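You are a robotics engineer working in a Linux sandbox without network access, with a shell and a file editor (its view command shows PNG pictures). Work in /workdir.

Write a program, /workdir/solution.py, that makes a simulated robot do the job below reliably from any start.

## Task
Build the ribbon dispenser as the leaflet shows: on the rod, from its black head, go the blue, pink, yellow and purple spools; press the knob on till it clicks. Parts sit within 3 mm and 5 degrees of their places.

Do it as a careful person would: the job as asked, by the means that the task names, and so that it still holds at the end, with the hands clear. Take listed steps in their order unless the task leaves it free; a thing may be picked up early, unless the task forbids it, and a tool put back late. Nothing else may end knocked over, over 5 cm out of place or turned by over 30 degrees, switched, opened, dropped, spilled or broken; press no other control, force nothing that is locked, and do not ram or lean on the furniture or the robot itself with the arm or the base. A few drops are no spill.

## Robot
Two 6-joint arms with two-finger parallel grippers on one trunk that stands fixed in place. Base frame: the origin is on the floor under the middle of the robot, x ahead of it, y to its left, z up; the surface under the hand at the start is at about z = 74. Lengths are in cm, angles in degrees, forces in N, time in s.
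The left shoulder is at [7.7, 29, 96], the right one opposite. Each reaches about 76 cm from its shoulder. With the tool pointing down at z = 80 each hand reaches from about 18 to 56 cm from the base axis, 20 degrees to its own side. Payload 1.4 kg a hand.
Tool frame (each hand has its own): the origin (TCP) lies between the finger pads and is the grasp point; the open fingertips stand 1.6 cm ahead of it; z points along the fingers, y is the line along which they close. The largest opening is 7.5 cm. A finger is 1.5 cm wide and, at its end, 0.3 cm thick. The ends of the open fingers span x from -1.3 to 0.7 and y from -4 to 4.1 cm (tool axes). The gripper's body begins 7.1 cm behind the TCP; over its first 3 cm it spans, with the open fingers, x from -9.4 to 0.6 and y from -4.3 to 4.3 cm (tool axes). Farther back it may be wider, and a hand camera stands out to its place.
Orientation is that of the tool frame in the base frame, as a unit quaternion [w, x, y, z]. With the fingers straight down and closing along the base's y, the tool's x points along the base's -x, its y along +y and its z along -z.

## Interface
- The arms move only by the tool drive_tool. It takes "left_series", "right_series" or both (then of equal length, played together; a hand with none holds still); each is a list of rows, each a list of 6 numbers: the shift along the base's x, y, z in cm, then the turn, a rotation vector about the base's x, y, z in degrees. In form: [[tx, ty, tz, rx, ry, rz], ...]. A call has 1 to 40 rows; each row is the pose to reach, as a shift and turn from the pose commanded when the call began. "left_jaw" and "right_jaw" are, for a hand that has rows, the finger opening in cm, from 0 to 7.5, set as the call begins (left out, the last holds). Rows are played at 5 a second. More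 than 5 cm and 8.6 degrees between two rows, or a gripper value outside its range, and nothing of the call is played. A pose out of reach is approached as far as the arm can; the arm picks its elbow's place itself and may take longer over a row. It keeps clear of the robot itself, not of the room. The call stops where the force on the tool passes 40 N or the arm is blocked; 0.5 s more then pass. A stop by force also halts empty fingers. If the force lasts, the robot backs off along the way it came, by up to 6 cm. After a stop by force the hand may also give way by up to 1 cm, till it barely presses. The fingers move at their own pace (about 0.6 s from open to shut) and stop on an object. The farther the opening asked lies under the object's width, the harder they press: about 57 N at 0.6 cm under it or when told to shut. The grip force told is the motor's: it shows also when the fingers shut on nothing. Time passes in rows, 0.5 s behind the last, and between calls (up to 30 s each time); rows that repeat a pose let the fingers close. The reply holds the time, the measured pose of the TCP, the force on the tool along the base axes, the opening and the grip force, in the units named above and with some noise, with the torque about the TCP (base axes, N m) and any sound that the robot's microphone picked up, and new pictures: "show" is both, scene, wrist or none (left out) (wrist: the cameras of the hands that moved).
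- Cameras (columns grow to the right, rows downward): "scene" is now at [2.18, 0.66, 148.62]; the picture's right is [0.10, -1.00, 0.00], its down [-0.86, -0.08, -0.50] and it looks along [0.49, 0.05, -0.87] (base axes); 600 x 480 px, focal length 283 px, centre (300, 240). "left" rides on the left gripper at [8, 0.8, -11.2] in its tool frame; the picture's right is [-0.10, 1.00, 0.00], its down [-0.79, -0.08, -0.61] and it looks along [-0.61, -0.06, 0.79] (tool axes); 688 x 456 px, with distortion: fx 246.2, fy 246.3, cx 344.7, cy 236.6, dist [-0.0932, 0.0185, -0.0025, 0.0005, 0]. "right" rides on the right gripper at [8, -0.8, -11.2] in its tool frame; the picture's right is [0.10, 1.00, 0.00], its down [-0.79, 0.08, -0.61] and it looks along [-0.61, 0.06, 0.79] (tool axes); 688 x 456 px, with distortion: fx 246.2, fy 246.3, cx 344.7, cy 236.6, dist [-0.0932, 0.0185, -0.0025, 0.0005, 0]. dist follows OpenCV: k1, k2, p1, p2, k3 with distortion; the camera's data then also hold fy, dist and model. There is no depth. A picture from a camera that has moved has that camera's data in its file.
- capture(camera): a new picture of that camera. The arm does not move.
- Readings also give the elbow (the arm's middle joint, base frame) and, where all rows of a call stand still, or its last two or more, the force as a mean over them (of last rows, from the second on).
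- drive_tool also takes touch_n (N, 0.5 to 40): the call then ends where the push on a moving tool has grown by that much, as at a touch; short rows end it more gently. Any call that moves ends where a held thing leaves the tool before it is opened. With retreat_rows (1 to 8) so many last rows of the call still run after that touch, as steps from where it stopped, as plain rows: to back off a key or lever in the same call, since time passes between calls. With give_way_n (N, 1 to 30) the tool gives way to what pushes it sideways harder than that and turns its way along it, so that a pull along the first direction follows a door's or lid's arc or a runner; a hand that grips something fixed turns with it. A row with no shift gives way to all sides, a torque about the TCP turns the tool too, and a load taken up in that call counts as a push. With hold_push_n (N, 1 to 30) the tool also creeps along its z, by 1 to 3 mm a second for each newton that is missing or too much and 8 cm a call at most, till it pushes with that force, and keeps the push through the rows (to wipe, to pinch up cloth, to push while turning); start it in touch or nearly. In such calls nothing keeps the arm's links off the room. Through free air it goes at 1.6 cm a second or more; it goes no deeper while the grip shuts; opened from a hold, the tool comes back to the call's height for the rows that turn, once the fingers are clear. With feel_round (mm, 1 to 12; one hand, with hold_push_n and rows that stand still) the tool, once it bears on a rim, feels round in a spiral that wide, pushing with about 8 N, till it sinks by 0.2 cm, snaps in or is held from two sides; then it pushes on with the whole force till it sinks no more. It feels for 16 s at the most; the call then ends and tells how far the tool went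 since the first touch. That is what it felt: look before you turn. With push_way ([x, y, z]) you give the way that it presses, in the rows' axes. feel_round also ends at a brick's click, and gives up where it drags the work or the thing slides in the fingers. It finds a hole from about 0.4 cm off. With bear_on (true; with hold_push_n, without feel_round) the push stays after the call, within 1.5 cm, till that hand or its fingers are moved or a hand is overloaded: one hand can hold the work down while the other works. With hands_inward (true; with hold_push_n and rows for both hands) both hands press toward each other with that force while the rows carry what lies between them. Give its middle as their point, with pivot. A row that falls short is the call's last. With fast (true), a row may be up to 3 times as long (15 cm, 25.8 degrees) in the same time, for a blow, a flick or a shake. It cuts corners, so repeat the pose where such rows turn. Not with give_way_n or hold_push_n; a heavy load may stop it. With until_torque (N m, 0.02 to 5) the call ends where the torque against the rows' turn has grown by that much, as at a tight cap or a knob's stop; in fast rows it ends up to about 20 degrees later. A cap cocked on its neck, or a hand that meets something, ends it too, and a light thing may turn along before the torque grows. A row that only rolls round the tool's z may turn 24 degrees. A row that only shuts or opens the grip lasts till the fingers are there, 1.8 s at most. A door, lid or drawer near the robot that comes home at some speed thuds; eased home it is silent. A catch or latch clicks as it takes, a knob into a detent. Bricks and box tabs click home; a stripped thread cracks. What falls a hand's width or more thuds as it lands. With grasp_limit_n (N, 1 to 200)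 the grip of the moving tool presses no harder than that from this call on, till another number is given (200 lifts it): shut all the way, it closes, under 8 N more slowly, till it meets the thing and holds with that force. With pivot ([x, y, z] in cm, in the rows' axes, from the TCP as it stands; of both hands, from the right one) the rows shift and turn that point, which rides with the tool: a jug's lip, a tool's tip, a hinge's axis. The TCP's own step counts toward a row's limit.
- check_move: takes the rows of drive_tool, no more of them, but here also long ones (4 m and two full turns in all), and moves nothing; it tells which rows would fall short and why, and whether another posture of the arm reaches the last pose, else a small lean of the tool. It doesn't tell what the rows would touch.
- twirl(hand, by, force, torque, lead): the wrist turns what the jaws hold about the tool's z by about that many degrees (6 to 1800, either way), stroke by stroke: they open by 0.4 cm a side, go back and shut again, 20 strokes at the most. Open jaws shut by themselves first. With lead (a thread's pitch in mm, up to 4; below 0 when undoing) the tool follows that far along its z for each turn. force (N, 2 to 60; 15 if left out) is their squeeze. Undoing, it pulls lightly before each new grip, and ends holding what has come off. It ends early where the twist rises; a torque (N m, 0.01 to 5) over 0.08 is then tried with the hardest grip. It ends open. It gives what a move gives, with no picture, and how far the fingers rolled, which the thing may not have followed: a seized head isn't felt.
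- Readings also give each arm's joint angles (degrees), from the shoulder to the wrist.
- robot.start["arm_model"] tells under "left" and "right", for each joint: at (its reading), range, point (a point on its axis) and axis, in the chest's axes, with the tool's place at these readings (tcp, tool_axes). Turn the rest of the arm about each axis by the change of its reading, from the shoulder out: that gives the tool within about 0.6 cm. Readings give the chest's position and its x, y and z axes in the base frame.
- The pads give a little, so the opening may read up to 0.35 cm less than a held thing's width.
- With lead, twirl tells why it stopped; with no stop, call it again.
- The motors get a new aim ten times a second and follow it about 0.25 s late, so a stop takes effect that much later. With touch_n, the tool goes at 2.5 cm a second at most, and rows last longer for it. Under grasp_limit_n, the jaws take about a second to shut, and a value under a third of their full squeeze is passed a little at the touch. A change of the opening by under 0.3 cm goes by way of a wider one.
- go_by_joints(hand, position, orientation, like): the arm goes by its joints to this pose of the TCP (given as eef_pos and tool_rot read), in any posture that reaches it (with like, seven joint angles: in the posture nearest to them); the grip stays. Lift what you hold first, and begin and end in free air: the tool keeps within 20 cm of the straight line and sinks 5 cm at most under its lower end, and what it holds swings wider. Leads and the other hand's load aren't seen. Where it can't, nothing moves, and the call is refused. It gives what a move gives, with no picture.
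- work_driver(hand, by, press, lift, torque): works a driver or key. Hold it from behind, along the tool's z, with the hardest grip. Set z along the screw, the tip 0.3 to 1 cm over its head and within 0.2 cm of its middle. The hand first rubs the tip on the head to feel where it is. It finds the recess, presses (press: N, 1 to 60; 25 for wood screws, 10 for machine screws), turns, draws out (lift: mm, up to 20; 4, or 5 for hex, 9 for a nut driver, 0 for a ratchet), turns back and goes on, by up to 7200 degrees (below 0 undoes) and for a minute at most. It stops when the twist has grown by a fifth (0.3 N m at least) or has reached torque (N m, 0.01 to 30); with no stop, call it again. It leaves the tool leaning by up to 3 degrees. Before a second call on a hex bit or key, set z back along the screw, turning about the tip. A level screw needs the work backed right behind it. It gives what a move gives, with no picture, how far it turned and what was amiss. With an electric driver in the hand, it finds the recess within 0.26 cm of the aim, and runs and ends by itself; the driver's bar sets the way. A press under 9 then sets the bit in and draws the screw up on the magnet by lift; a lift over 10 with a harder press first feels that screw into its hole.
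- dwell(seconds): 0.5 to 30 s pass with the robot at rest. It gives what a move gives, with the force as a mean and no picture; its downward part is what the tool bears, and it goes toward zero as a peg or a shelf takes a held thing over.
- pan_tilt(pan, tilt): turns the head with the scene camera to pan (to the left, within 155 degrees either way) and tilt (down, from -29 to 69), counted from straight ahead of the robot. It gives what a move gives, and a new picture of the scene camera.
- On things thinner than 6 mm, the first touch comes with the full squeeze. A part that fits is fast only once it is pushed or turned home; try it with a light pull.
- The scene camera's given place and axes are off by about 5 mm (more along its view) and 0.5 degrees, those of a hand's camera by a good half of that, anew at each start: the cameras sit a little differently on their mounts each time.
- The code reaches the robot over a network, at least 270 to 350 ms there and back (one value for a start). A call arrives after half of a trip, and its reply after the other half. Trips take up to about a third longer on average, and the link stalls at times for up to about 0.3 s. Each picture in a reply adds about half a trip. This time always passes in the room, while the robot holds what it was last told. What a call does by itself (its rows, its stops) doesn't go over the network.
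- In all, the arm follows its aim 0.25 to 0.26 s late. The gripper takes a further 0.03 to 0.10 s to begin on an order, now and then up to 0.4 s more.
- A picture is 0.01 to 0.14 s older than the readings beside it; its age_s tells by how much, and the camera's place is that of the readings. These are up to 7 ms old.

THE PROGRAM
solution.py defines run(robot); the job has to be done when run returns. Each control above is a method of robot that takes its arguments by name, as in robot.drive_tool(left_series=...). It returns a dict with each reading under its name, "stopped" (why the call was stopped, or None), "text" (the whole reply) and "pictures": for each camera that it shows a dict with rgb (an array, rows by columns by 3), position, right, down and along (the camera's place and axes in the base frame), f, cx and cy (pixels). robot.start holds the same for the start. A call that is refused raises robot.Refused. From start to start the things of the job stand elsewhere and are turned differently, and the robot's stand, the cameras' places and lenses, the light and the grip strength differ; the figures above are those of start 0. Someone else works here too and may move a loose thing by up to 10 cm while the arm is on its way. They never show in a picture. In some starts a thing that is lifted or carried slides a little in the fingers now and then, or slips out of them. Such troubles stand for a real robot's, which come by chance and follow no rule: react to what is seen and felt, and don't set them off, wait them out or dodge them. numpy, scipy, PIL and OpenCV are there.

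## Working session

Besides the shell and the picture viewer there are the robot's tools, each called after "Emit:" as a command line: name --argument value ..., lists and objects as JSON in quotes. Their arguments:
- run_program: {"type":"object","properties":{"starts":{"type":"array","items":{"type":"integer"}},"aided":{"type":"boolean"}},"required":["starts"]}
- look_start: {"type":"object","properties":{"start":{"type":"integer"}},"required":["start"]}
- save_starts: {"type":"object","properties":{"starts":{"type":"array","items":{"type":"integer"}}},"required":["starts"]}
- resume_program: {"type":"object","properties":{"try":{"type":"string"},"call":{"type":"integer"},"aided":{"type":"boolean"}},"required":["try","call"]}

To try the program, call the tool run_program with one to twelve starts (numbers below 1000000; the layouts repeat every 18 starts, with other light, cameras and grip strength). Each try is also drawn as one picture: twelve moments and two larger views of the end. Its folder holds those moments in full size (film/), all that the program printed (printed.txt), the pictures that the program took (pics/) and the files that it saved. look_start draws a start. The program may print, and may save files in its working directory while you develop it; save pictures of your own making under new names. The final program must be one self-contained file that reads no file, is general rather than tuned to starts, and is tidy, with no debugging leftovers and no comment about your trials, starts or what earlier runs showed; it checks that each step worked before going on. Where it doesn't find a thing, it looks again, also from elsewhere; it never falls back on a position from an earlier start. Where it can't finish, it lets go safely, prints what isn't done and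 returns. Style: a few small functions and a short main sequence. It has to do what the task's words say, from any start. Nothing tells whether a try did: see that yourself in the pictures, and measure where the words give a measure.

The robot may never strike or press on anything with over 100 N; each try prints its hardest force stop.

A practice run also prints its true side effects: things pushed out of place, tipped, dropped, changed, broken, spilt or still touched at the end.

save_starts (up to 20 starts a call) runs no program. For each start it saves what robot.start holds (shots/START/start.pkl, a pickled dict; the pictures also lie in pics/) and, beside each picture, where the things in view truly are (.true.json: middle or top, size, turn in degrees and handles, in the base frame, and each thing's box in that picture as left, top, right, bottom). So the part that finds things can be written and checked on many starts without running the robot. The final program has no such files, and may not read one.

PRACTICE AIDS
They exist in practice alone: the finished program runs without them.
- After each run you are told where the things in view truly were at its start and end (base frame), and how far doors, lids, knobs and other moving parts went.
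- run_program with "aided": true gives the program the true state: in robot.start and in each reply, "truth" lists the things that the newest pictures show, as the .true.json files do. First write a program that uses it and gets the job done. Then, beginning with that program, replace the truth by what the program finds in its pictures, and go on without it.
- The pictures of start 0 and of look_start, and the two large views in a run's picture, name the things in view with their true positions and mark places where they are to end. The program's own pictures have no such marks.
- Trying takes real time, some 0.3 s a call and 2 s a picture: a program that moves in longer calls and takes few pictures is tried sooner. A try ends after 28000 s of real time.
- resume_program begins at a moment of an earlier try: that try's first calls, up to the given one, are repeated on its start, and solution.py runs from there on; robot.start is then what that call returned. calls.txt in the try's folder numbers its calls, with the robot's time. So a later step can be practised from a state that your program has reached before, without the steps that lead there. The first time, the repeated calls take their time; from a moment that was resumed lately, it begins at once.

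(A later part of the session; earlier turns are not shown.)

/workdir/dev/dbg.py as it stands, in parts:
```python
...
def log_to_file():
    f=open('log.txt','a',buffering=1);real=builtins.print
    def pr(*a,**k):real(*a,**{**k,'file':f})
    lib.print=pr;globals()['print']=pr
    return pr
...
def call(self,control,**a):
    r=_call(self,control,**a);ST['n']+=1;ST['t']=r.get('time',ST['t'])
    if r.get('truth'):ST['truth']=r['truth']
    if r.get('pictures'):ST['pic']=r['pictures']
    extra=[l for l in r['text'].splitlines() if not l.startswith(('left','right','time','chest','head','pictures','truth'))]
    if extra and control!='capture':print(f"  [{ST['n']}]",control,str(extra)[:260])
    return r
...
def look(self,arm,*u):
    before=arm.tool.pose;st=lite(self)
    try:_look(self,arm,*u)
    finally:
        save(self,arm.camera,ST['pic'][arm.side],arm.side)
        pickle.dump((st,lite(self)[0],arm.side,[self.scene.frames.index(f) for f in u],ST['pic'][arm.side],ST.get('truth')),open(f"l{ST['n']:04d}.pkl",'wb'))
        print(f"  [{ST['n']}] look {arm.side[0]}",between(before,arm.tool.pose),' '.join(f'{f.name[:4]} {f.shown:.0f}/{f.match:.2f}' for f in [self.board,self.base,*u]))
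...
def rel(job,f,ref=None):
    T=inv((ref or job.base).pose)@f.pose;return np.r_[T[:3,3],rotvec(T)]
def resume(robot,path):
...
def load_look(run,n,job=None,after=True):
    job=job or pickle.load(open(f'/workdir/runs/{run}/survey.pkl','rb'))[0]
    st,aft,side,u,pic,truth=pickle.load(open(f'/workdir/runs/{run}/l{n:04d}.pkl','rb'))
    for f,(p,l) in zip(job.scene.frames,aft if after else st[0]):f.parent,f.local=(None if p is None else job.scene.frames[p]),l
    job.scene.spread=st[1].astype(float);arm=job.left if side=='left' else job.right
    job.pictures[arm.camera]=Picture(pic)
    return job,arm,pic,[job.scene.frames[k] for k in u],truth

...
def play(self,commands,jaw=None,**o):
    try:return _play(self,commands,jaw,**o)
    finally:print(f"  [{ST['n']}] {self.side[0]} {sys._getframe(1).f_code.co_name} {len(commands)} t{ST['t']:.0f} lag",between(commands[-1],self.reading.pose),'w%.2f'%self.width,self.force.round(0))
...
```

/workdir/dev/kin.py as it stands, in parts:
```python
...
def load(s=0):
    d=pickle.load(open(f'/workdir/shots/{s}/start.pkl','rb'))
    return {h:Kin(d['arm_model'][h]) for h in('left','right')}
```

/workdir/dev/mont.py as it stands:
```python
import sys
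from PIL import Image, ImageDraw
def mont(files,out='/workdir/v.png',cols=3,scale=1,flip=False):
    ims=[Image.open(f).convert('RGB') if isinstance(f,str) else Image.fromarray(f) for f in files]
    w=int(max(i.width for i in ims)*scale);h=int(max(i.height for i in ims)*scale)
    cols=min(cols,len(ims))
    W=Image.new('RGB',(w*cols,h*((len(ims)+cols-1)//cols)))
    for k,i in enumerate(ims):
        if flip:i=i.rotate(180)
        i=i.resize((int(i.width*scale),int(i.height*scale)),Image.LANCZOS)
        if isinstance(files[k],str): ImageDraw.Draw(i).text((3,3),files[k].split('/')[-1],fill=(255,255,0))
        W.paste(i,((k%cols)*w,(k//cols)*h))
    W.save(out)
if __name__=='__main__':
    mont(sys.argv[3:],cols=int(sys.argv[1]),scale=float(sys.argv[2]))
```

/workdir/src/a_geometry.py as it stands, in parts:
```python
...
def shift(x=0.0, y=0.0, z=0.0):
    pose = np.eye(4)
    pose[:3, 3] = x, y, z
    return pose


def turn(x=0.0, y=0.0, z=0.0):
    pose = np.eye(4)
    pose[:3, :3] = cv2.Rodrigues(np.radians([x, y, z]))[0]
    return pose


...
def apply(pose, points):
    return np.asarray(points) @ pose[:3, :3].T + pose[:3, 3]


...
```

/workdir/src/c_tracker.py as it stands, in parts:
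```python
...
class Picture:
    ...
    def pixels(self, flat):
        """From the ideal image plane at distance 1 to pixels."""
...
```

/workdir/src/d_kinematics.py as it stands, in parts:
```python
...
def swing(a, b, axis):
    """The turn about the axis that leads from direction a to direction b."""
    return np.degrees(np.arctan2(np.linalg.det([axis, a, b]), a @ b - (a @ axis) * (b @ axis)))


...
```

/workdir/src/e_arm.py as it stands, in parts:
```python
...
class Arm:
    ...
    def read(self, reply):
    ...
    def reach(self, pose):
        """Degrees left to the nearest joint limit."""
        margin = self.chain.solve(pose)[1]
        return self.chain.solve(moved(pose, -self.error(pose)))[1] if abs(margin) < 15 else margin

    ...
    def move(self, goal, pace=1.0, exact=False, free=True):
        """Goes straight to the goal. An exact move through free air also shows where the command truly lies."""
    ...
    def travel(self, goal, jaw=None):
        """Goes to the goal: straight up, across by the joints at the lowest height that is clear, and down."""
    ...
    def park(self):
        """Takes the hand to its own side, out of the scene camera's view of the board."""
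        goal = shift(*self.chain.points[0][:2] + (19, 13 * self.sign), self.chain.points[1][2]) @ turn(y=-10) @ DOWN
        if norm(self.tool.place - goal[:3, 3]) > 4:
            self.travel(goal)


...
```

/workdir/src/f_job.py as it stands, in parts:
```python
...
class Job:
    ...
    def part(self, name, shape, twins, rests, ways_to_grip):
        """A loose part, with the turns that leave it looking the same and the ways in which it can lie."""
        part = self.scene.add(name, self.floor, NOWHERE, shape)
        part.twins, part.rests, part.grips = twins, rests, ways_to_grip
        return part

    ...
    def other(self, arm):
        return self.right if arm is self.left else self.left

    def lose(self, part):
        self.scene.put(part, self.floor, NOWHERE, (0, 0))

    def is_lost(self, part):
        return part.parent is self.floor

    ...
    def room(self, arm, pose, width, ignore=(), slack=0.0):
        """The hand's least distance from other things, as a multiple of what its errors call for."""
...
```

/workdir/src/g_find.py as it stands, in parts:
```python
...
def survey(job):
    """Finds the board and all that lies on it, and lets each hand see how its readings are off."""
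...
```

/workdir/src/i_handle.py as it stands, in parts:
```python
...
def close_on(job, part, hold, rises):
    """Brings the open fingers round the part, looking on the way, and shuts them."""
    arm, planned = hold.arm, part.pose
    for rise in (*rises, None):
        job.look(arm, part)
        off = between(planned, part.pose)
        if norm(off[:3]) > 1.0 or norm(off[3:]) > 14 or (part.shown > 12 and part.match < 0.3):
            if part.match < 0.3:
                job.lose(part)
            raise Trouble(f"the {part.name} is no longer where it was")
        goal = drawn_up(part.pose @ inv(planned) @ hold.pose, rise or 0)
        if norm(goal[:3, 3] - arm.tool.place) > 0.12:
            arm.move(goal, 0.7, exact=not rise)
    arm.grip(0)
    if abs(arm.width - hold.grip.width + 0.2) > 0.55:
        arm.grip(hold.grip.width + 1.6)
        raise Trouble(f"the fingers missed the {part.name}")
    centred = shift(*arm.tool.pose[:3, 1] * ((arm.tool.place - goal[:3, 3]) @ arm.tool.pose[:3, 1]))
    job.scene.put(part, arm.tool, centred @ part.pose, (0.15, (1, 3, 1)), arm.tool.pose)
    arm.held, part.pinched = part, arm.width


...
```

View /workdir/start0/pics/000_scene.png

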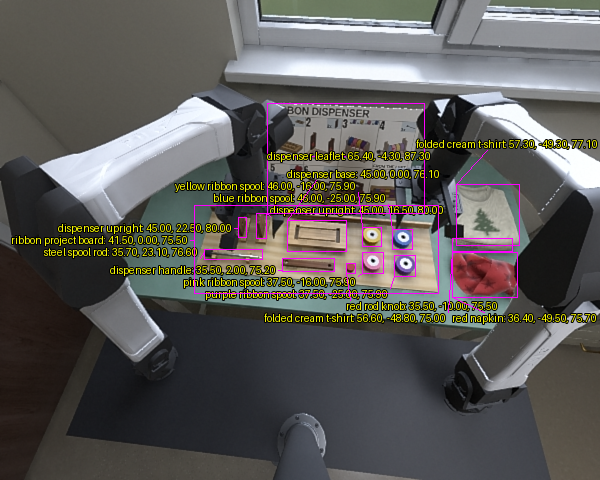

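```bash
cd /workdir && python3 - <<'E'
import re
p='src/i_handle.py';s=open(p).read()
s=s.replace("""        if norm(off[:3]) > 1.0 or norm(off[3:]) > 14 or (part.shown > 12 and part.match < 0.3):
            if part.match < 0.3:
                job.lose(part)
            raise""","""        if part.shown > 35 and part.match < 0.25:
            job.lose(part)
        if norm(off[:3]) > 1.0 or norm(off[3:]) > 14 or job.is_lost(part):
            raise""")
open(p,'w').write(s)
E
cat dev/lib.py
```

```text
import glob,os,sys,pickle
os.environ.setdefault('OPENBLAS_NUM_THREADS','1')
sys.path.insert(0,'/workdir/dev')
for _f in sorted(glob.glob('/workdir/src/[a-z]_*.py')):
    exec(compile(open(_f).read(),_f,'exec'))
from mont import mont
np.set_printoptions(precision=2,suppress=True,linewidth=200)
def overlay(frames,camera,data,k=2,flip=True,gamma=.7):
    pic=Picture(data);e=Edges(frames,camera,pic).measure(5)
    im=cv2.resize((255*(data['rgb']/255.)**gamma).astype('uint8'),None,fx=k,fy=k,interpolation=cv2.INTER_CUBIC)
    o,t=e.nearest(np.zeros(len(e.flat)),.8)
    for p,tt in zip(pic.pixels(e.flat),t):
        u,v=np.round((p+.5)*k-.5).astype(int);im[v:v+1+(k>1),u:u+1+(k>1)]=(0,255,0) if tt>.3 else (255,0,255)
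    return np.ascontiguousarray(im[::-1,::-1]) if flip else im
def readpose(d,h):
    T=shift(*d[h+'_eef_pos']);T[:3,:3]=Rotation.from_quat(d[h+'_tool_rot'],scalar_first=True).as_matrix();return T
def campose(c):
    T=shift(*c['position']);T[:3,:3]=Rotation.from_matrix(np.array([c['right'],c['down'],c['along']]).T).as_matrix();return T
```

Emit:
resume_program --try "008_start0" --call 88 --aided true

```text
start 0: the program crashed; ended at 345 s after 18 calls; force stops 1, the hardest at 50 N; side effects: rd blue is still touched; ribbon board is still touched; picture: runs/010_start0/film.png
truly, at the start (base frame, cm): dispenser upright middle [45.0, 16.5, 80.0], turned -90.0 degrees; dispenser upright middle [45.0, 22.5, 80.0], turned -90.0 degrees; blue ribbon spool middle [46.0, -25.0, 75.9], turned -90.0 degrees; pink ribbon spool middle [37.5, -16.0, 75.9], turned -90.0 degrees; yellow ribbon spool middle [46.0, -16.0, 75.9], turned -90.0 degrees; purple ribbon spool middle [37.5, -25.0, 75.9], turned -90.0 degrees; steel spool rod middle [35.7, 23.1, 76.6], turned 0.0 degrees; dispenser handle middle [35.5, 2.0, 75.2], turned -90.0 degrees; red rod knob middle [35.5, -10.0, 75.5], turned -90.0 degrees; ribbon project board middle [41.5, 0.0, 75.5], turned -90.0 degrees; dispenser base middle [45.0, 0.0, 76.1], turned -90.0 degrees; dispenser leaflet middle [65.4, -4.3, 87.3], turned -89.0 degrees; red napkin middle [36.4, -49.5, 75.7], its own corners [[42.9, -39.8, 74.5], [38.7, -46.4, 74.0], [28.7, -59.0, 74.1], [40.9, -48.3, 77.8]], 28% lying open; folded cream t-shirt middle [57.3, -49.3, 77.1], turned -89.0 degrees; folded cream t-shirt middle [56.6, -48.8, 75.0], turned -91.0 degrees
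truly, at the end (base frame, cm): dispenser upright middle [45.1, -6.1, 80.6], turned -90.0 degrees; dispenser upright middle [45.1, 6.1, 80.6], turned -91.0 degrees; blue ribbon spool middle [46.7, -20.9, 78.0], turned 180.0 degrees; pink ribbon spool middle [37.6, -16.0, 75.9], turned -90.0 degrees; yellow ribbon spool middle [46.1, -16.0, 75.9], turned -90.0 degrees; purple ribbon spool middle [37.6, -25.0, 75.9], turned -90.0 degrees; steel spool rod middle [35.7, 23.1, 76.6], turned 0.0 degrees; dispenser handle middle [35.6, 2.0, 75.2], turned -90.0 degrees; red rod knob middle [35.6, -10.0, 75.5], turned -90.0 degrees; dispenser base middle [45.1, 0.0, 76.1], turned -90.0 degrees; ribbon project board middle [41.6, 0.0, 75.5], turned -90.0 degrees; dispenser leaflet middle [65.4, -4.3, 87.3], turned -89.0 degrees; folded cream t-shirt middle [56.6, -48.8, 75.0], turned -91.0 degrees; folded cream t-shirt middle [57.3, -49.3, 77.1], turned -89.0 degrees; red napkin middle [36.4, -49.5, 75.7], its own corners [[42.9, -39.8, 74.5], [38.7, -46.4, 74.0], [28.7, -59.0, 74.1], [40.9, -48.3, 77.8]], 28% lying open
Traceback (most recent call last):
  File "solution.py", line 7, in run
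    set_spool(job,u,shift(0,y,CRADLE_Z)@turn(90));snap(job,f'sp{k}.pkl')
    ~~~~~~~~~^^^^^^^^^^^^^^^^^^^^^^^^^^^^^^^^^^^^
  File "/workdir/dev/dbg.py", line 80, in g
    print(name,*[getattr(x,'name',getattr(x,'side','')) for x in a]);r=f(*a,**k)
                                                                       ~^^^^^^^^
  File "/workdir/src/j_steps.py", line 22, in set_spool
    arm = fetch(job, part, home, 8)
  File "/workdir/src/i_handle.py", line 112, in fetch
    regrip(job, part, *way)
    ~~~~~~^^^^^^^^^^^^^^^^^
  File "/workdir/dev/dbg.py", line 80, in g
    print(name,*[getattr(x,'name',getattr(x,'side','')) for x in a]);r=f(*a,**k)
                                                                       ~^^^^^^^^
  File "/workdir/src/i_handle.py", line 88, in regrip
    guide(down.arm, job.floor, lying, exact=True, free=False)
    ~~~~~^^^^^^^^^^^^^^^^^^^^^^^^^^^^^^^^^^^^^^^^^^^^^^^^^^^^
  File "/workdir/src/i_handle.py", line 57, in guide
    arm.move(nearest(arm.held, frame.pose @ local) @ inv(arm.held.local), 0.5, **manner)
    ~~~~~~~~^^^^^^^^^^^^^^^^^^^^^^^^^^^^^^^^^^^^^^^^^^^^^^^^^^^^^^^^^^^^^^^^^^^^^^^^^^^^
  File "/workdir/src/e_arm.py", line 112, in move
    raise Trouble(f"the {self.side} arm was stopped")
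lib.Trouble: the right arm was stopped
```

```bash
cd /workdir && dev/lg 010_start0; ls runs/010_start0; cd runs/010_start0; python3 ../../dev/mont.py 2 0.5 $(ls o*.jpg | tail -4)
```

```text
set_spool blue spool 
regrip blue spool 
pick blue spool 
 [89] l travel 36 t301 lag [-.12 .02 -.16 .04 .47 .36] w2.20 [2 1 0]
 [90] r travel 30 t308 lag [-.22 -.08 -.04 .29 .85 -.14] w6.82 [0 1 0]
 [91] look r [.1 .35 .17 .25 -.29 .41] boar 111/.77 base 18/.62 blue 162/.76
 [92] r move 17 t313 lag [-.05 -.28 -.16 .4 .54 -.55] w6.82 [0 0 0]
 [93] look r [.02 -.13 -.07 .14 .05 -.01] boar 19/.60 base 0/.00 blue 16/.39
 [94] r move 10 t317 lag [0 -.07 -.02 .22 .18 -.13] w6.82 [1 0 0]
 [95] r grip 2 t319 lag [-.01 .01 -.01 0 -.04 .07] w5.08 [0 0 0]
 [96] r travel 35 t327 lag [-.03 -.1 -.08 -.69 -.19 .5] w5.08 [0 0 1]
 [97] look r [.07 .13 .26 .11 .3 -.41] boar 112/.63 base 75/.62 blue 49/.72
 [98] r move 14 t332 lag [-.18 .08 .7 1.42 -.35 .93] w5.08 [-6 -1 9]
 [99] look r [.03 -.13 .08 .17 -.18 -.3] boar 110/.68 base 75/.62 blue 53/.62
 miss blue s [.15 .06 -.79 -1.6 -.01 -.61]
 [100] r move 11 t335 lag [-.1 .02 .45 .53 -.2 .4] w5.06 [-9 -2 17]
 [101] look r [-.01 -.04 .07 -.09 -.08 .04] boar 107/.68 base 71/.61 blue 52/.60
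 miss blue s [.11 .01 -.53 -.56 0 -.48]
 [102] r move 10 t339 lag [-.07 .02 .43 .56 .02 .49] w5.06 [-12 -4 23]
 [103] look r [-.03 -.02 .07 0 -.12 -.06] boar 107/.67 base 71/.60 blue 50/.64
 miss blue s [.11 .01 -.52 -.45 0 -.37]
 [104] r move 10 t342 lag [-.06 .06 .32 .41 .08 -.04] w5.06 [-11 -6 32]
 [105] look r [.06 -.09 .19 .07 -.15 -.14] boar 107/.67 base 70/.59 blue 51/.65
 miss blue s [-.01 .03 -.52 -.48 0 .16]
 [106] drive_tool ['stops so far: 1, the hardest at 50 N', 'stopped in row 3 (right hand): the force on the tool passed its limit at 50 N (the readings are from after the stop); the commanded pose is now the measured one']
 [106] r move 11 t344 lag [.06 -.08 1.3 1.06 -.15 .12] w5.08 [-7 -3 15]
calls.txt
film
film.png
l0091.pkl
l0093.pkl
l0097.pkl
l0099.pkl
l0101.pkl
l0103.pkl
l0105.pkl
log.txt
o0091_right.jpg
o0093_right.jpg
o0097_right.jpg
o0099_right.jpg
o0101_right.jpg
o0103_right.jpg
o0105_right.jpg
pics
printed.txt
solution.py
```

View /workdir/v.png

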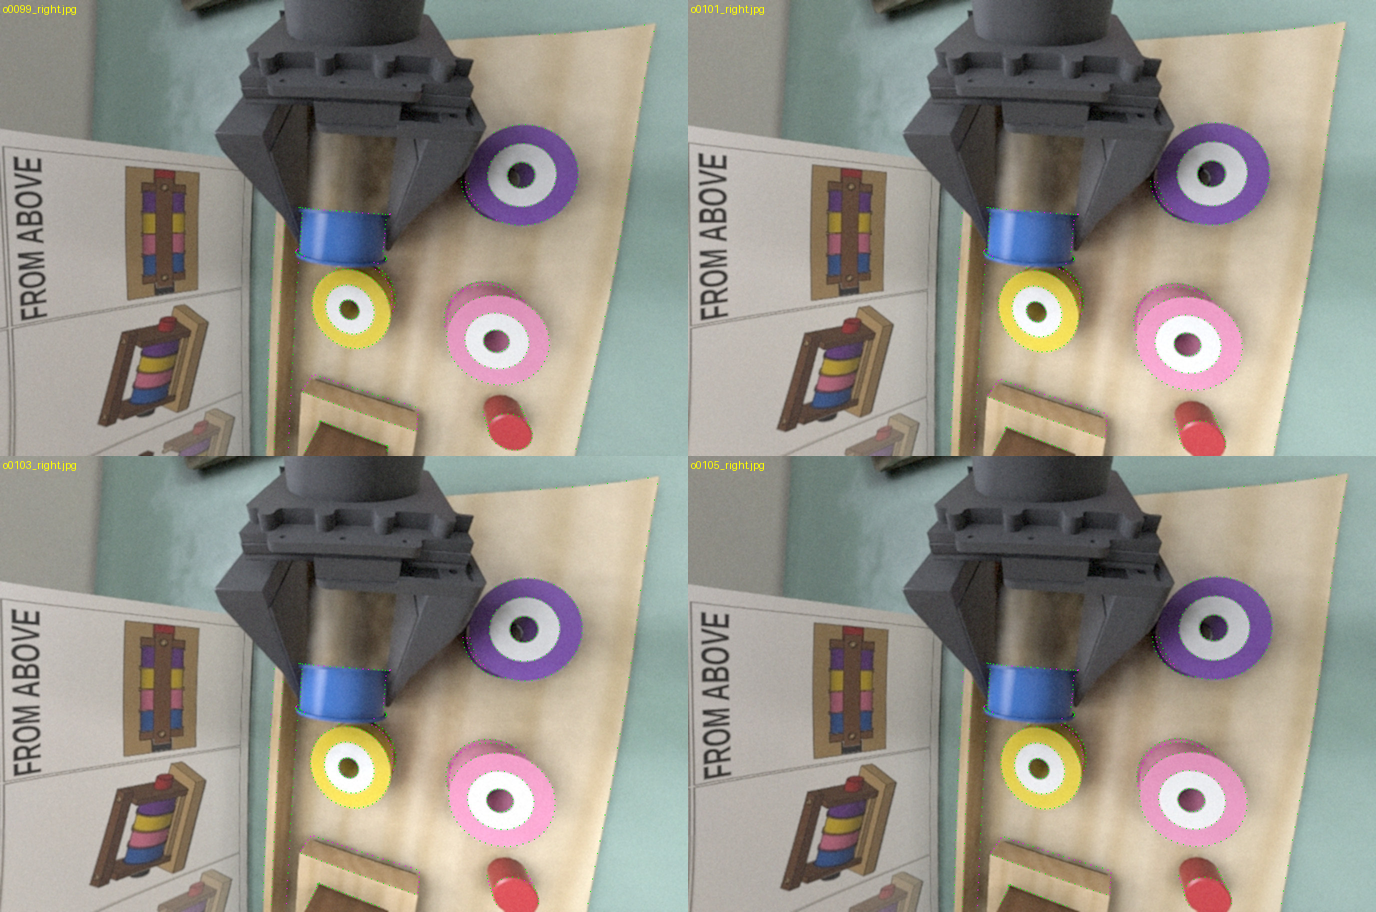

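View /workdir/runs/010_start0/film.png

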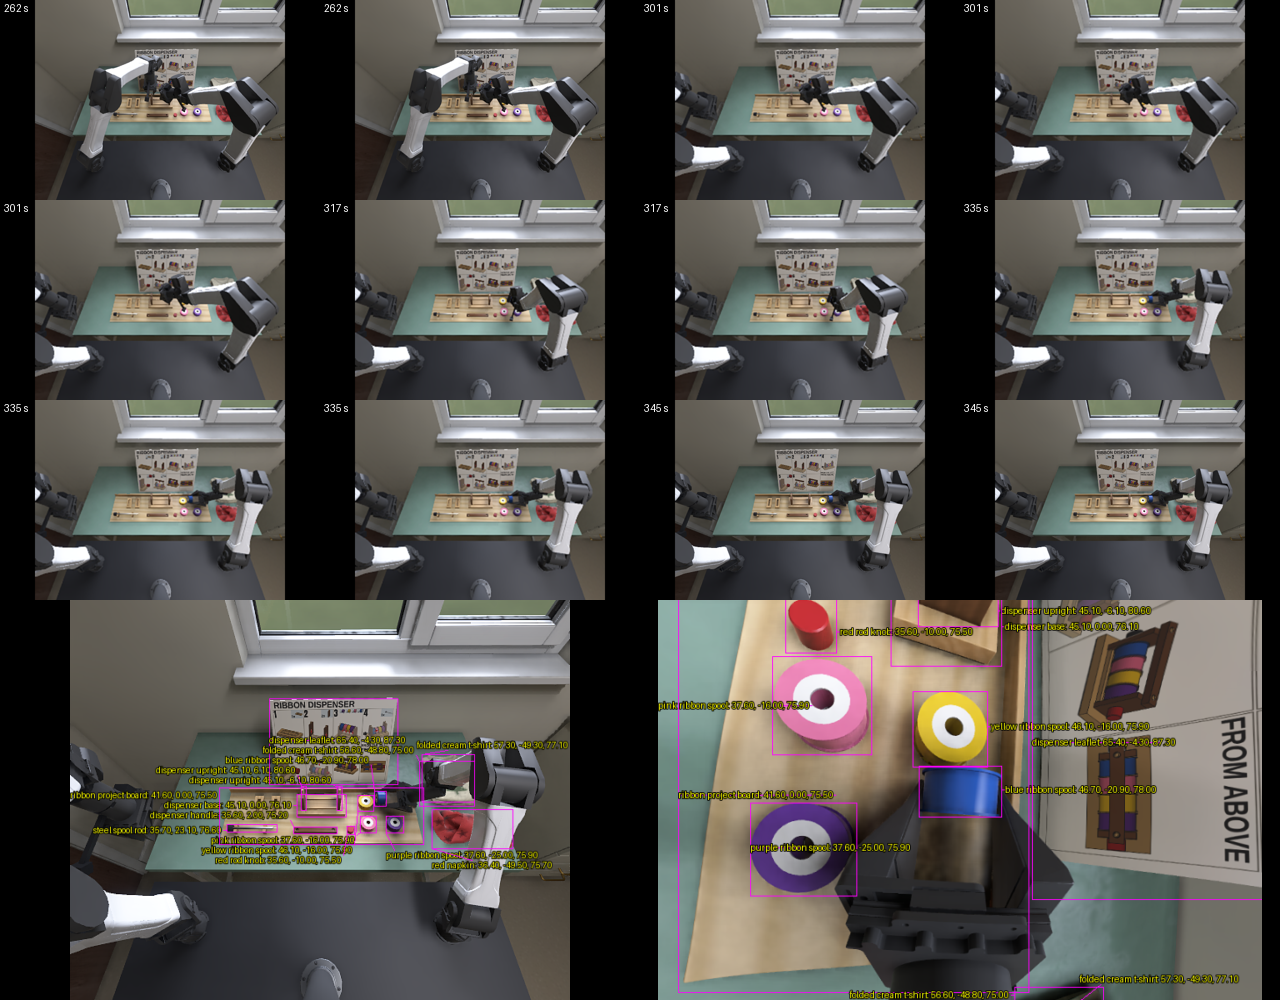

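```bash
cd /workdir && cat > /tmp/q.py <<'E'
import sys; sys.path.insert(0,'/workdir/dev')
from dbg import *
job=pickle.load(open('/workdir/runs/008_start0/survey.pkl','rb'))[0]
for n in (99,103,105):
    job,arm,pic,u,truth=load_look('010_start0',n,job)
    print(n,'tool',rel(job,arm.tool,job.board),'spool',rel(job,job.spools[0],job.board),rel(job,job.spools[0],arm.tool))
    T=inv(job.board.pose)@arm.tool.pose
    print(T.round(2))
    for p in [(-9.4,4.3,-7.1),(-9.4,-4.3,-7.1),(-9.4,4.3,-10),(-9.4,-4.3,-10),(-6.4,5,-4.6),(-6.4,-5,-4.6)]:print(p,apply(T,p))
    print([ (t['name'],t.get('middle')) for t in truth if 'blue' in t['name']] if isinstance(truth,list) else truth)
E
python3 /tmp/q.py
```

```text
99 tool [   4.72  -21.55    4.27 -100.18 -113.21  -55.31] spool [  4.93 -21.04   3.77  84.26  41.9  -39.4 ] [   0.01    0.08    0.74  -25.38 -128.56   12.37]
[[ -0.19   0.96   0.19   4.72]
 [  0.74   0.02   0.67 -21.55]
 [  0.65   0.27  -0.72   4.27]
 [  0.     0.     0.     1.  ]]
(-9.4, 4.3, -7.1) [  9.34 -33.21   4.44]
(-9.4, -4.3, -7.1) [  1.05 -33.35   2.14]
(-9.4, 4.3, -10) [  8.8  -35.16   6.51]
(-9.4, -4.3, -10) [  0.51 -35.3    4.21]
(-6.4, 5, -4.6) [  9.91 -29.29   4.77]
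(-6.4, -5, -4.6) [  0.27 -29.46   2.1 ]
[('blue ribbon spool', None)]
103 tool [   4.76  -21.48    4.   -101.01 -114.27  -54.88] spool [  4.97 -20.99   3.5   83.43  40.9  -39.56] [   0.02    0.08    0.73  -25.37 -128.54   12.39]
[[ -0.19   0.96   0.19   4.76]
 [  0.75   0.02   0.66 -21.48]
 [  0.63   0.27  -0.73   4.  ]
 [  0.     0.     0.     1.  ]]
(-9.4, 4.3, -7.1) [  9.33 -33.15   4.44]
(-9.4, -4.3, -7.1) [  1.06 -33.31   2.08]
(-9.4, 4.3, -10) [  8.76 -35.06   6.55]
(-9.4, -4.3, -10) [  0.49 -35.22   4.19]
(-6.4, 5, -4.6) [  9.91 -29.24   4.7 ]
(-6.4, -5, -4.6) [  0.29 -29.42   1.95]
[('blue ribbon spool', None)]
105 tool [   4.86  -21.5     4.   -101.63 -113.91  -55.15] spool [  5.08 -21.01   3.5   83.71  40.49 -39.91] [   0.01    0.08    0.73  -25.38 -128.53   12.37]
[[ -0.19   0.96   0.2    4.86]
 [  0.75   0.01   0.66 -21.5 ]
 [  0.63   0.28  -0.73   4.  ]
 [  0.     0.     0.     1.  ]]
(-9.4, 4.3, -7.1) [  9.32 -33.21   4.44]
(-9.4, -4.3, -7.1) [  1.05 -33.29   2.07]
(-9.4, 4.3, -10) [  8.73 -35.11   6.55]
(-9.4, -4.3, -10) [  0.46 -35.19   4.18]
(-6.4, 5, -4.6) [  9.93 -29.3    4.7 ]
(-6.4, -5, -4.6) [  0.32 -29.39   1.95]
[('blue ribbon spool', None)]
```

```bash
cd /workdir && tail -5 runs/010_start0/calls.txt | cut -c1-600; ls runs/010_start0/film runs/010_start0/pics; cat runs/010_start0/printed.txt | head
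```

```text
102 338.9 s drive_tool
103 339.2 s capture
104 342.4 s drive_tool
105 342.7 s capture
106 344.4 s drive_tool
runs/010_start0/film:
00_262s.png
01_262s.png
02_301s.png
03_301s.png
04_301s.png
05_317s.png
06_317s.png
07_335s.png
08_335s.png
09_335s.png
10_345s.png
11_345s.png

runs/010_start0/pics:
113_right.json
113_right.png
117_right.json
117_right.png
119_right.json
119_right.png
124_right.json
124_right.png
126_right.json
126_right.png
129_right.json
129_right.png
131_right.json
131_right.png
133_right.json
133_right.png
Traceback (most recent call last):
  File "solution.py", line 7, in run
    set_spool(job,u,shift(0,y,CRADLE_Z)@turn(90));snap(job,f'sp{k}.pkl')
    ~~~~~~~~~^^^^^^^^^^^^^^^^^^^^^^^^^^^^^^^^^^^^
  File "/workdir/dev/dbg.py", line 80, in g
    print(name,*[getattr(x,'name',getattr(x,'side','')) for x in a]);r=f(*a,**k)
```

View /workdir/runs/010_start0/o0105_right.jpg

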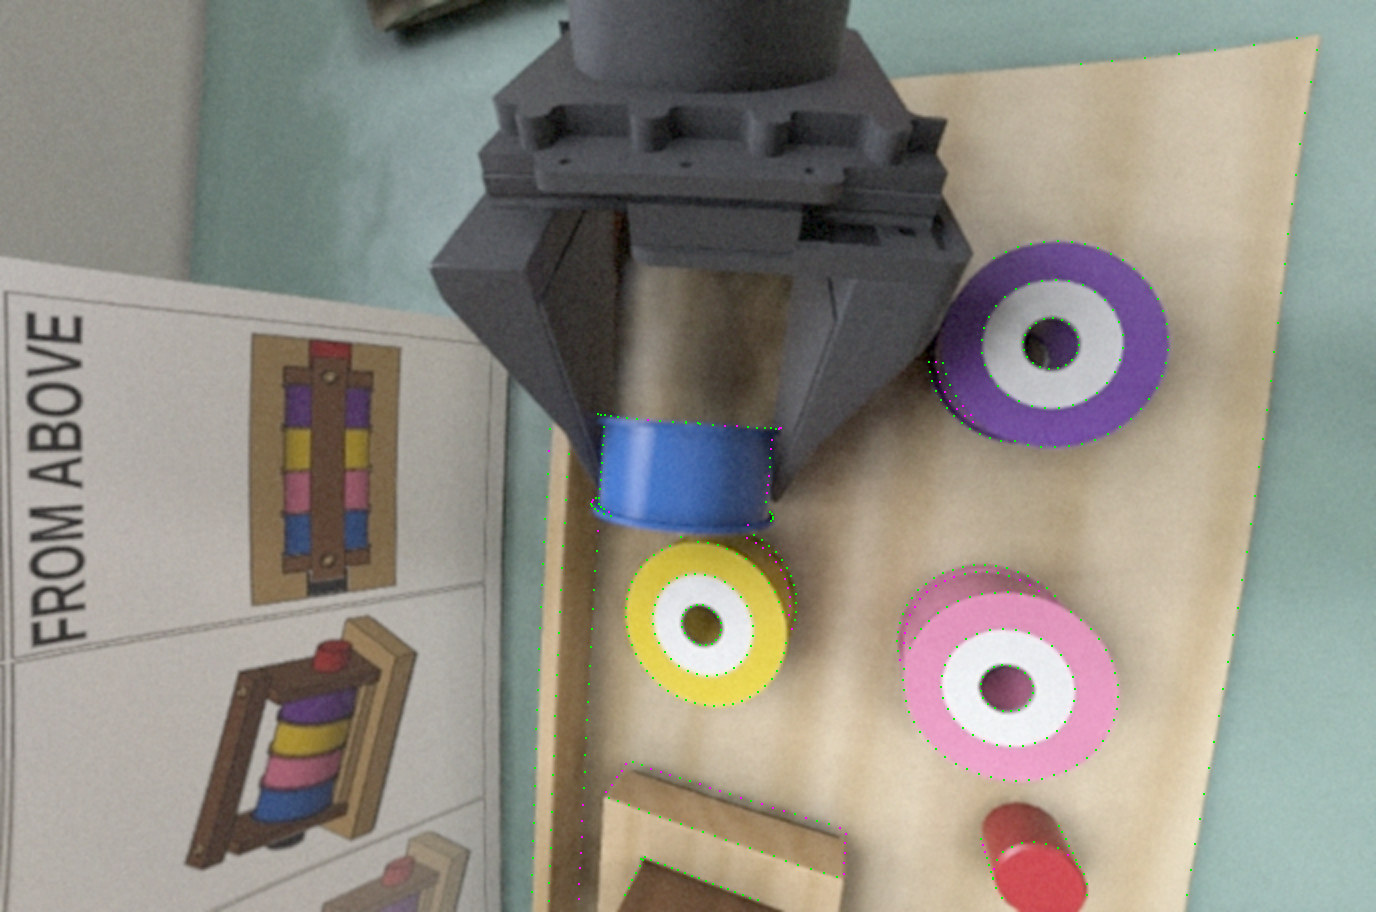

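```bash
cd /workdir && cat > /tmp/q.py <<'E'
import sys; sys.path.insert(0,'/workdir/dev')
from dbg import *
def wire(job,arm,pic,frames,k=2):
    P=Picture(pic);im=cv2.resize((255*(pic['rgb']/255.)**.5).astype('uint8'),None,fx=k,fy=k,interpolation=cv2.INTER_CUBIC)
    for f in frames:
        s=apply(inv(arm.camera.pose)@f.pose,f.skin);s=s[s[:,2]>1]
        for p in P.pixels(np.clip(s[:,:2]/s[:,2:],-2,2)):
            u,v=np.round((p+.5)*k-.5).astype(int)
            if u>0 and v>0:im[v:v+2,u:u+2]=(0,255,0)
    return np.ascontiguousarray(im[::-1,::-1,::-1])
if __name__=='__main__':
  job=pickle.load(open('/workdir/runs/008_start0/survey.pkl','rb'))[0]
  for n in map(int,sys.argv[2:]):
    job,arm,pic,u,truth=load_look(sys.argv[1],n,job);o=job.other(arm)
    cv2.imwrite(f'/tmp/w{n}.png',wire(job,arm,pic,[o.tool,*o.fingers]))
E
dev/lg 008_start0 | grep look | cut -c1-14 | tr '\n' ' '
```

```text
 [5] look l [.  [7] look l [-  [10] look r [  [12] look r [  [15] look l [  [17] look l [  [20] look l [  [22] look r [  [24] look l [  [25] look r [  [27] look l [  [28] look r [  [30] look l [  [31] look r [  [33] look l [  [34] look r [  [36] look l [  [37] look r [  [39] look l [  [40] look r [  [42] look l [  [43] look r [  [46] look r [  [49] look l [  [51] look l [  [55] look l [  [58] look r [  [60] look l [  [61] look r [  [63] look l [  [64] look r [  [66] look l [  [67] look r [  [69] look l [  [70] look r [  [72] look l [  [73] look r [  [75] look l [  [76] look r [  [78] look l [  [79] look r [  [81] look l [  [82] look r [  [84] look l [  [85] look r [  [88] look r [ 
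```

```bash
cd /workdir && python3 /tmp/q.py 008_start0 43 85 42 84 && python3 dev/mont.py 2 0.6 /tmp/w43.png /tmp/w85.png /tmp/w42.png /tmp/w84.png
```

```text
(no output)
```

View /workdir/v.png

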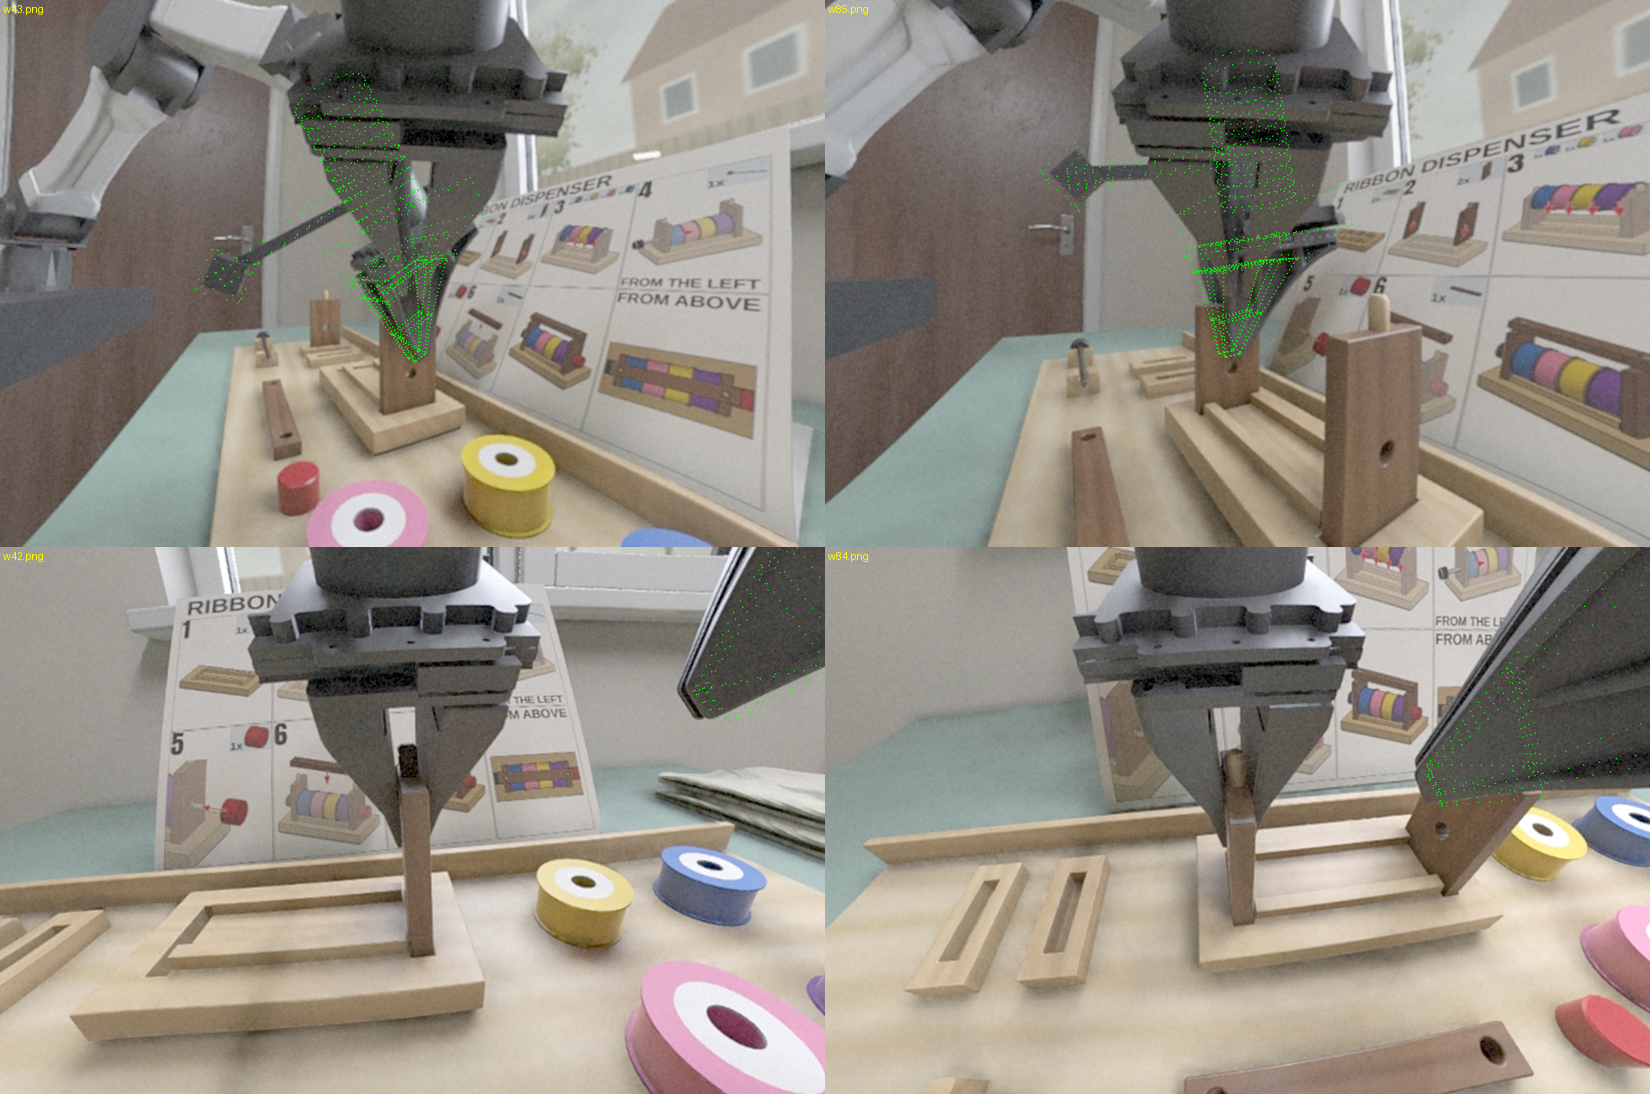

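```bash
cd /workdir && cat > solution.py <<'E'
import sys; sys.path.insert(0,'/workdir/dev')
from dbg import *
def run(robot):
    pr=log_to_file()
    job=resume(robot,'/workdir/runs/008_start0/up1.pkl')
    L,R=job.arms
    R.park()
    P=shift(38,20,86)
    for k,z in enumerate((0,90)):
        L.travel(P@turn(z=z)@DOWN,jaw=5)
        job.look(L)
        if k==0:
            best=None
            for dip in (10,15,20,25):
              for yaw in (90,80,70,60):
                cam=shift(42,20,90)@turn(z=yaw)@turn(y=90+dip)@turn(z=90)@shift(z=-26)@turn(-18)
                T=cam@inv(R.camera.local)
                if best is None and R.reach(T)>2 and job.room(R,T,7.5)>1.5:best=T;pr(dip,yaw)
            R.travel(best,jaw=7.5)
        job.look(R)
    R.park()
    for tilt,roll in ((-30,0),(-37,0),(-44,0),(-55,0),(-42,20),(-42,-20),(0,45),(-20,40),(40,0)):
        opts=[shift(38,46,0)@turn(z=yaw)@turn(x=roll)@turn(y=-tilt)@DOWN for yaw in range(-180,180,10)]
        T=max(opts,key=lambda T:min(L.reach(shift(z=76)@T),10)-abs(swing(T[:3,0],-Y,Z))/100)
        low=min(apply(T,p)[2] for p in [(-9.6,5.2,-4.4),(-9.6,-5.2,-4.4),(-1,3,2),(-1,-3,2),(1,3,2),(1,-3,2)])
        T=shift(z=74-low+1)@T
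        pr('TILT',tilt,roll,L.reach(T))
        L.travel(T,jaw=5)
        L.play([shift(z=-.15*k)@L.aim for k in range(1,36)],touch_n=5)
        r=job.call('dwell',seconds=.5)
        try:job.look(L)
        except Trouble:pr('bad')
        T=inv(job.board.pose)@L.tool.pose
        pr('TOUCH n',T[2,:3].round(3).tolist(),'h %.2f'%(T[2,3]+.6),L.force,r['left_torque'],'model %.2f'%-min((apply(inv(L.tool.pose)@f.pose,f.skin)@T[2,:3]).min() for f in [L.tool,*L.fingers]))
        L.move(shift(z=6)@L.tool.pose)
E
```

```text
(no output)
```

Emit:
resume_program --try "008_start0" --call 88 --aided true

```text
start 0: the program ran to its end; ended at 406 s after 54 calls; force stops 0; side effects: none; picture: runs/011_start0/film.png
truly, at the start (base frame, cm): dispenser upright middle [45.0, 16.5, 80.0], turned -90.0 degrees; dispenser upright middle [45.0, 22.5, 80.0], turned -90.0 degrees; blue ribbon spool middle [46.0, -25.0, 75.9], turned -90.0 degrees; pink ribbon spool middle [37.5, -16.0, 75.9], turned -90.0 degrees; yellow ribbon spool middle [46.0, -16.0, 75.9], turned -90.0 degrees; purple ribbon spool middle [37.5, -25.0, 75.9], turned -90.0 degrees; steel spool rod middle [35.7, 23.1, 76.6], turned 0.0 degrees; dispenser handle middle [35.5, 2.0, 75.2], turned -90.0 degrees; red rod knob middle [35.5, -10.0, 75.5], turned -90.0 degrees; ribbon project board middle [41.5, 0.0, 75.5], turned -90.0 degrees; dispenser base middle [45.0, 0.0, 76.1], turned -90.0 degrees; dispenser leaflet middle [65.4, -4.3, 87.3], turned -89.0 degrees; red napkin middle [36.4, -49.5, 75.7], its own corners [[42.9, -39.8, 74.5], [38.7, -46.4, 74.0], [28.7, -59.0, 74.1], [40.9, -48.3, 77.8]], 28% lying open; folded cream t-shirt middle [57.3, -49.3, 77.1], turned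 -89.0 degrees; folded cream t-shirt middle [56.6, -48.8, 75.0], turned -91.0 degrees
truly, at the end (base frame, cm): dispenser upright middle [45.0, -6.1, 80.6], turned -90.0 degrees; dispenser upright middle [45.0, 6.1, 80.6], turned -91.0 degrees; blue ribbon spool middle [46.0, -25.0, 75.9], turned -90.0 degrees; pink ribbon spool middle [37.5, -16.0, 75.9], turned -90.0 degrees; yellow ribbon spool middle [46.0, -16.0, 75.9], turned -90.0 degrees; purple ribbon spool middle [37.5, -25.0, 75.9], turned -90.0 degrees; steel spool rod middle [35.7, 23.1, 76.6], turned 0.0 degrees; dispenser handle middle [35.5, 2.0, 75.2], turned -90.0 degrees; red rod knob middle [35.5, -10.0, 75.5], turned -90.0 degrees; red napkin middle [36.4, -49.5, 75.7], its own corners [[42.9, -39.8, 74.5], [38.7, -46.4, 74.0], [28.7, -59.0, 74.1], [40.9, -48.3, 77.8]], 28% lying open; folded cream t-shirt middle [57.3, -49.3, 77.1], turned -89.0 degrees; folded cream t-shirt middle [56.6, -48.8, 75.0], turned -91.0 degrees
```

```bash
cd /workdir && dev/lg 011_start0 | grep -E "TOUCH|TILT|look|bad" | cut -c1-150; N=$(ls runs/011_start0/o*right.jpg | sed -E 's/.*o0*([0-9]+)_.*/\1/'); python3 /tmp/q.py 011_start0 $N; python3 dev/mont.py 1 1 $(for n in $N; do echo /tmp/w$n.png; done)
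```

```text
 [91] look l [-.17 .07 -.08 -.03 -.04 -.09] boar 247/.71 base 246/.73
 [93] look r [.08 -.2 -.04 .03 .14 .14] boar 105/.66 base 0/.00
 [95] look l [.17 .19 .03 -.04 -.03 -.02] boar 209/.58 base 22/.48
 [96] look r [-.03 0 .01 -.06 0 .01] boar 106/.68 base 0/.00
TILT -30 0 23.399604041200973
 [101] look l [.3 -.07 -.02 .5 -.19 -.06] boar 66/.65 base 0/.00
TOUCH n [.495, -.007, -.869] h 2.44 [-.49 -.62 .45] [.0, -.02, .01] model 1.79
TILT -37 0 15.864810638114989
 [106] look l [.02 .04 0 .12 .03 .12] boar 75/.55 base 0/.00
TOUCH n [.606, -.001, -.796] h 2.45 [.93 1.13 -1.04] [-.03, .01, .03] model 1.72
TILT -44 0 16.108715913603305
 [111] look l [.04 -.09 -.03 -.09 .03 -.41] boar 83/.54 base 0/.00
TOUCH n [.687, -.006, -.727] h 3.46 [1.9 1.86 2.63] [.42, .17, -.23] model 1.69
TILT -55 0 13.830382037343355
 [116] look l [-.19 .01 -.38 -1.29 -.24 .26] boar 178/.73 base 0/.00
TOUCH n [.835, .004, -.551] h 5.21 [.16 .7 1.34] [.14, .01, -.03] model 4.23
TILT -42 20 15.0607176936455
 [121] look l [-.09 .21 .04 .11 -.33 .44] boar 72/.68 base 0/.00
TOUCH n [.637, .323, -.7] h 3.69 [.56 1.09 1.38] [.16, .03, -.06] model 2.89
TILT -42 -20 42.001722380239755
 [126] look l [.13 -.27 .15 .39 -.02 -.37] boar 78/.63 base 0/.00
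TOUCH n [.621, -.334, -.709] h 4.00 [1.02 .67 2.91] [.26, .23, -.08] model 2.72
TILT 0 45 13.935308572874987
 [131] look l [0 -.01 -.04 -.46 0 .17] boar 11/.52 base 0/.00
TOUCH n [.024, .705, -.709] h 3.55 [-.77 -.17 .29] [.03, .03, .02] model 3.08
TILT -20 40 15.771720582277482
 [136] look l [-.05 .22 -.19 -.49 .05 .29] boar 44/.84 base 0/.00
TOUCH n [.258, .641, -.722] h 3.48 [1.78 .46 .34] [.0, -.02, .04] model 3.08
TILT 40 0 46.50883792620692
 [141] look l [0 0 0 .01 0 -.01] boar 0/.00 base 0/.00
TOUCH n [-.645, -.011, -.764] h 1.52 [-.93 -.85 .61] [-.03, -.01, .02] model 1.64
```

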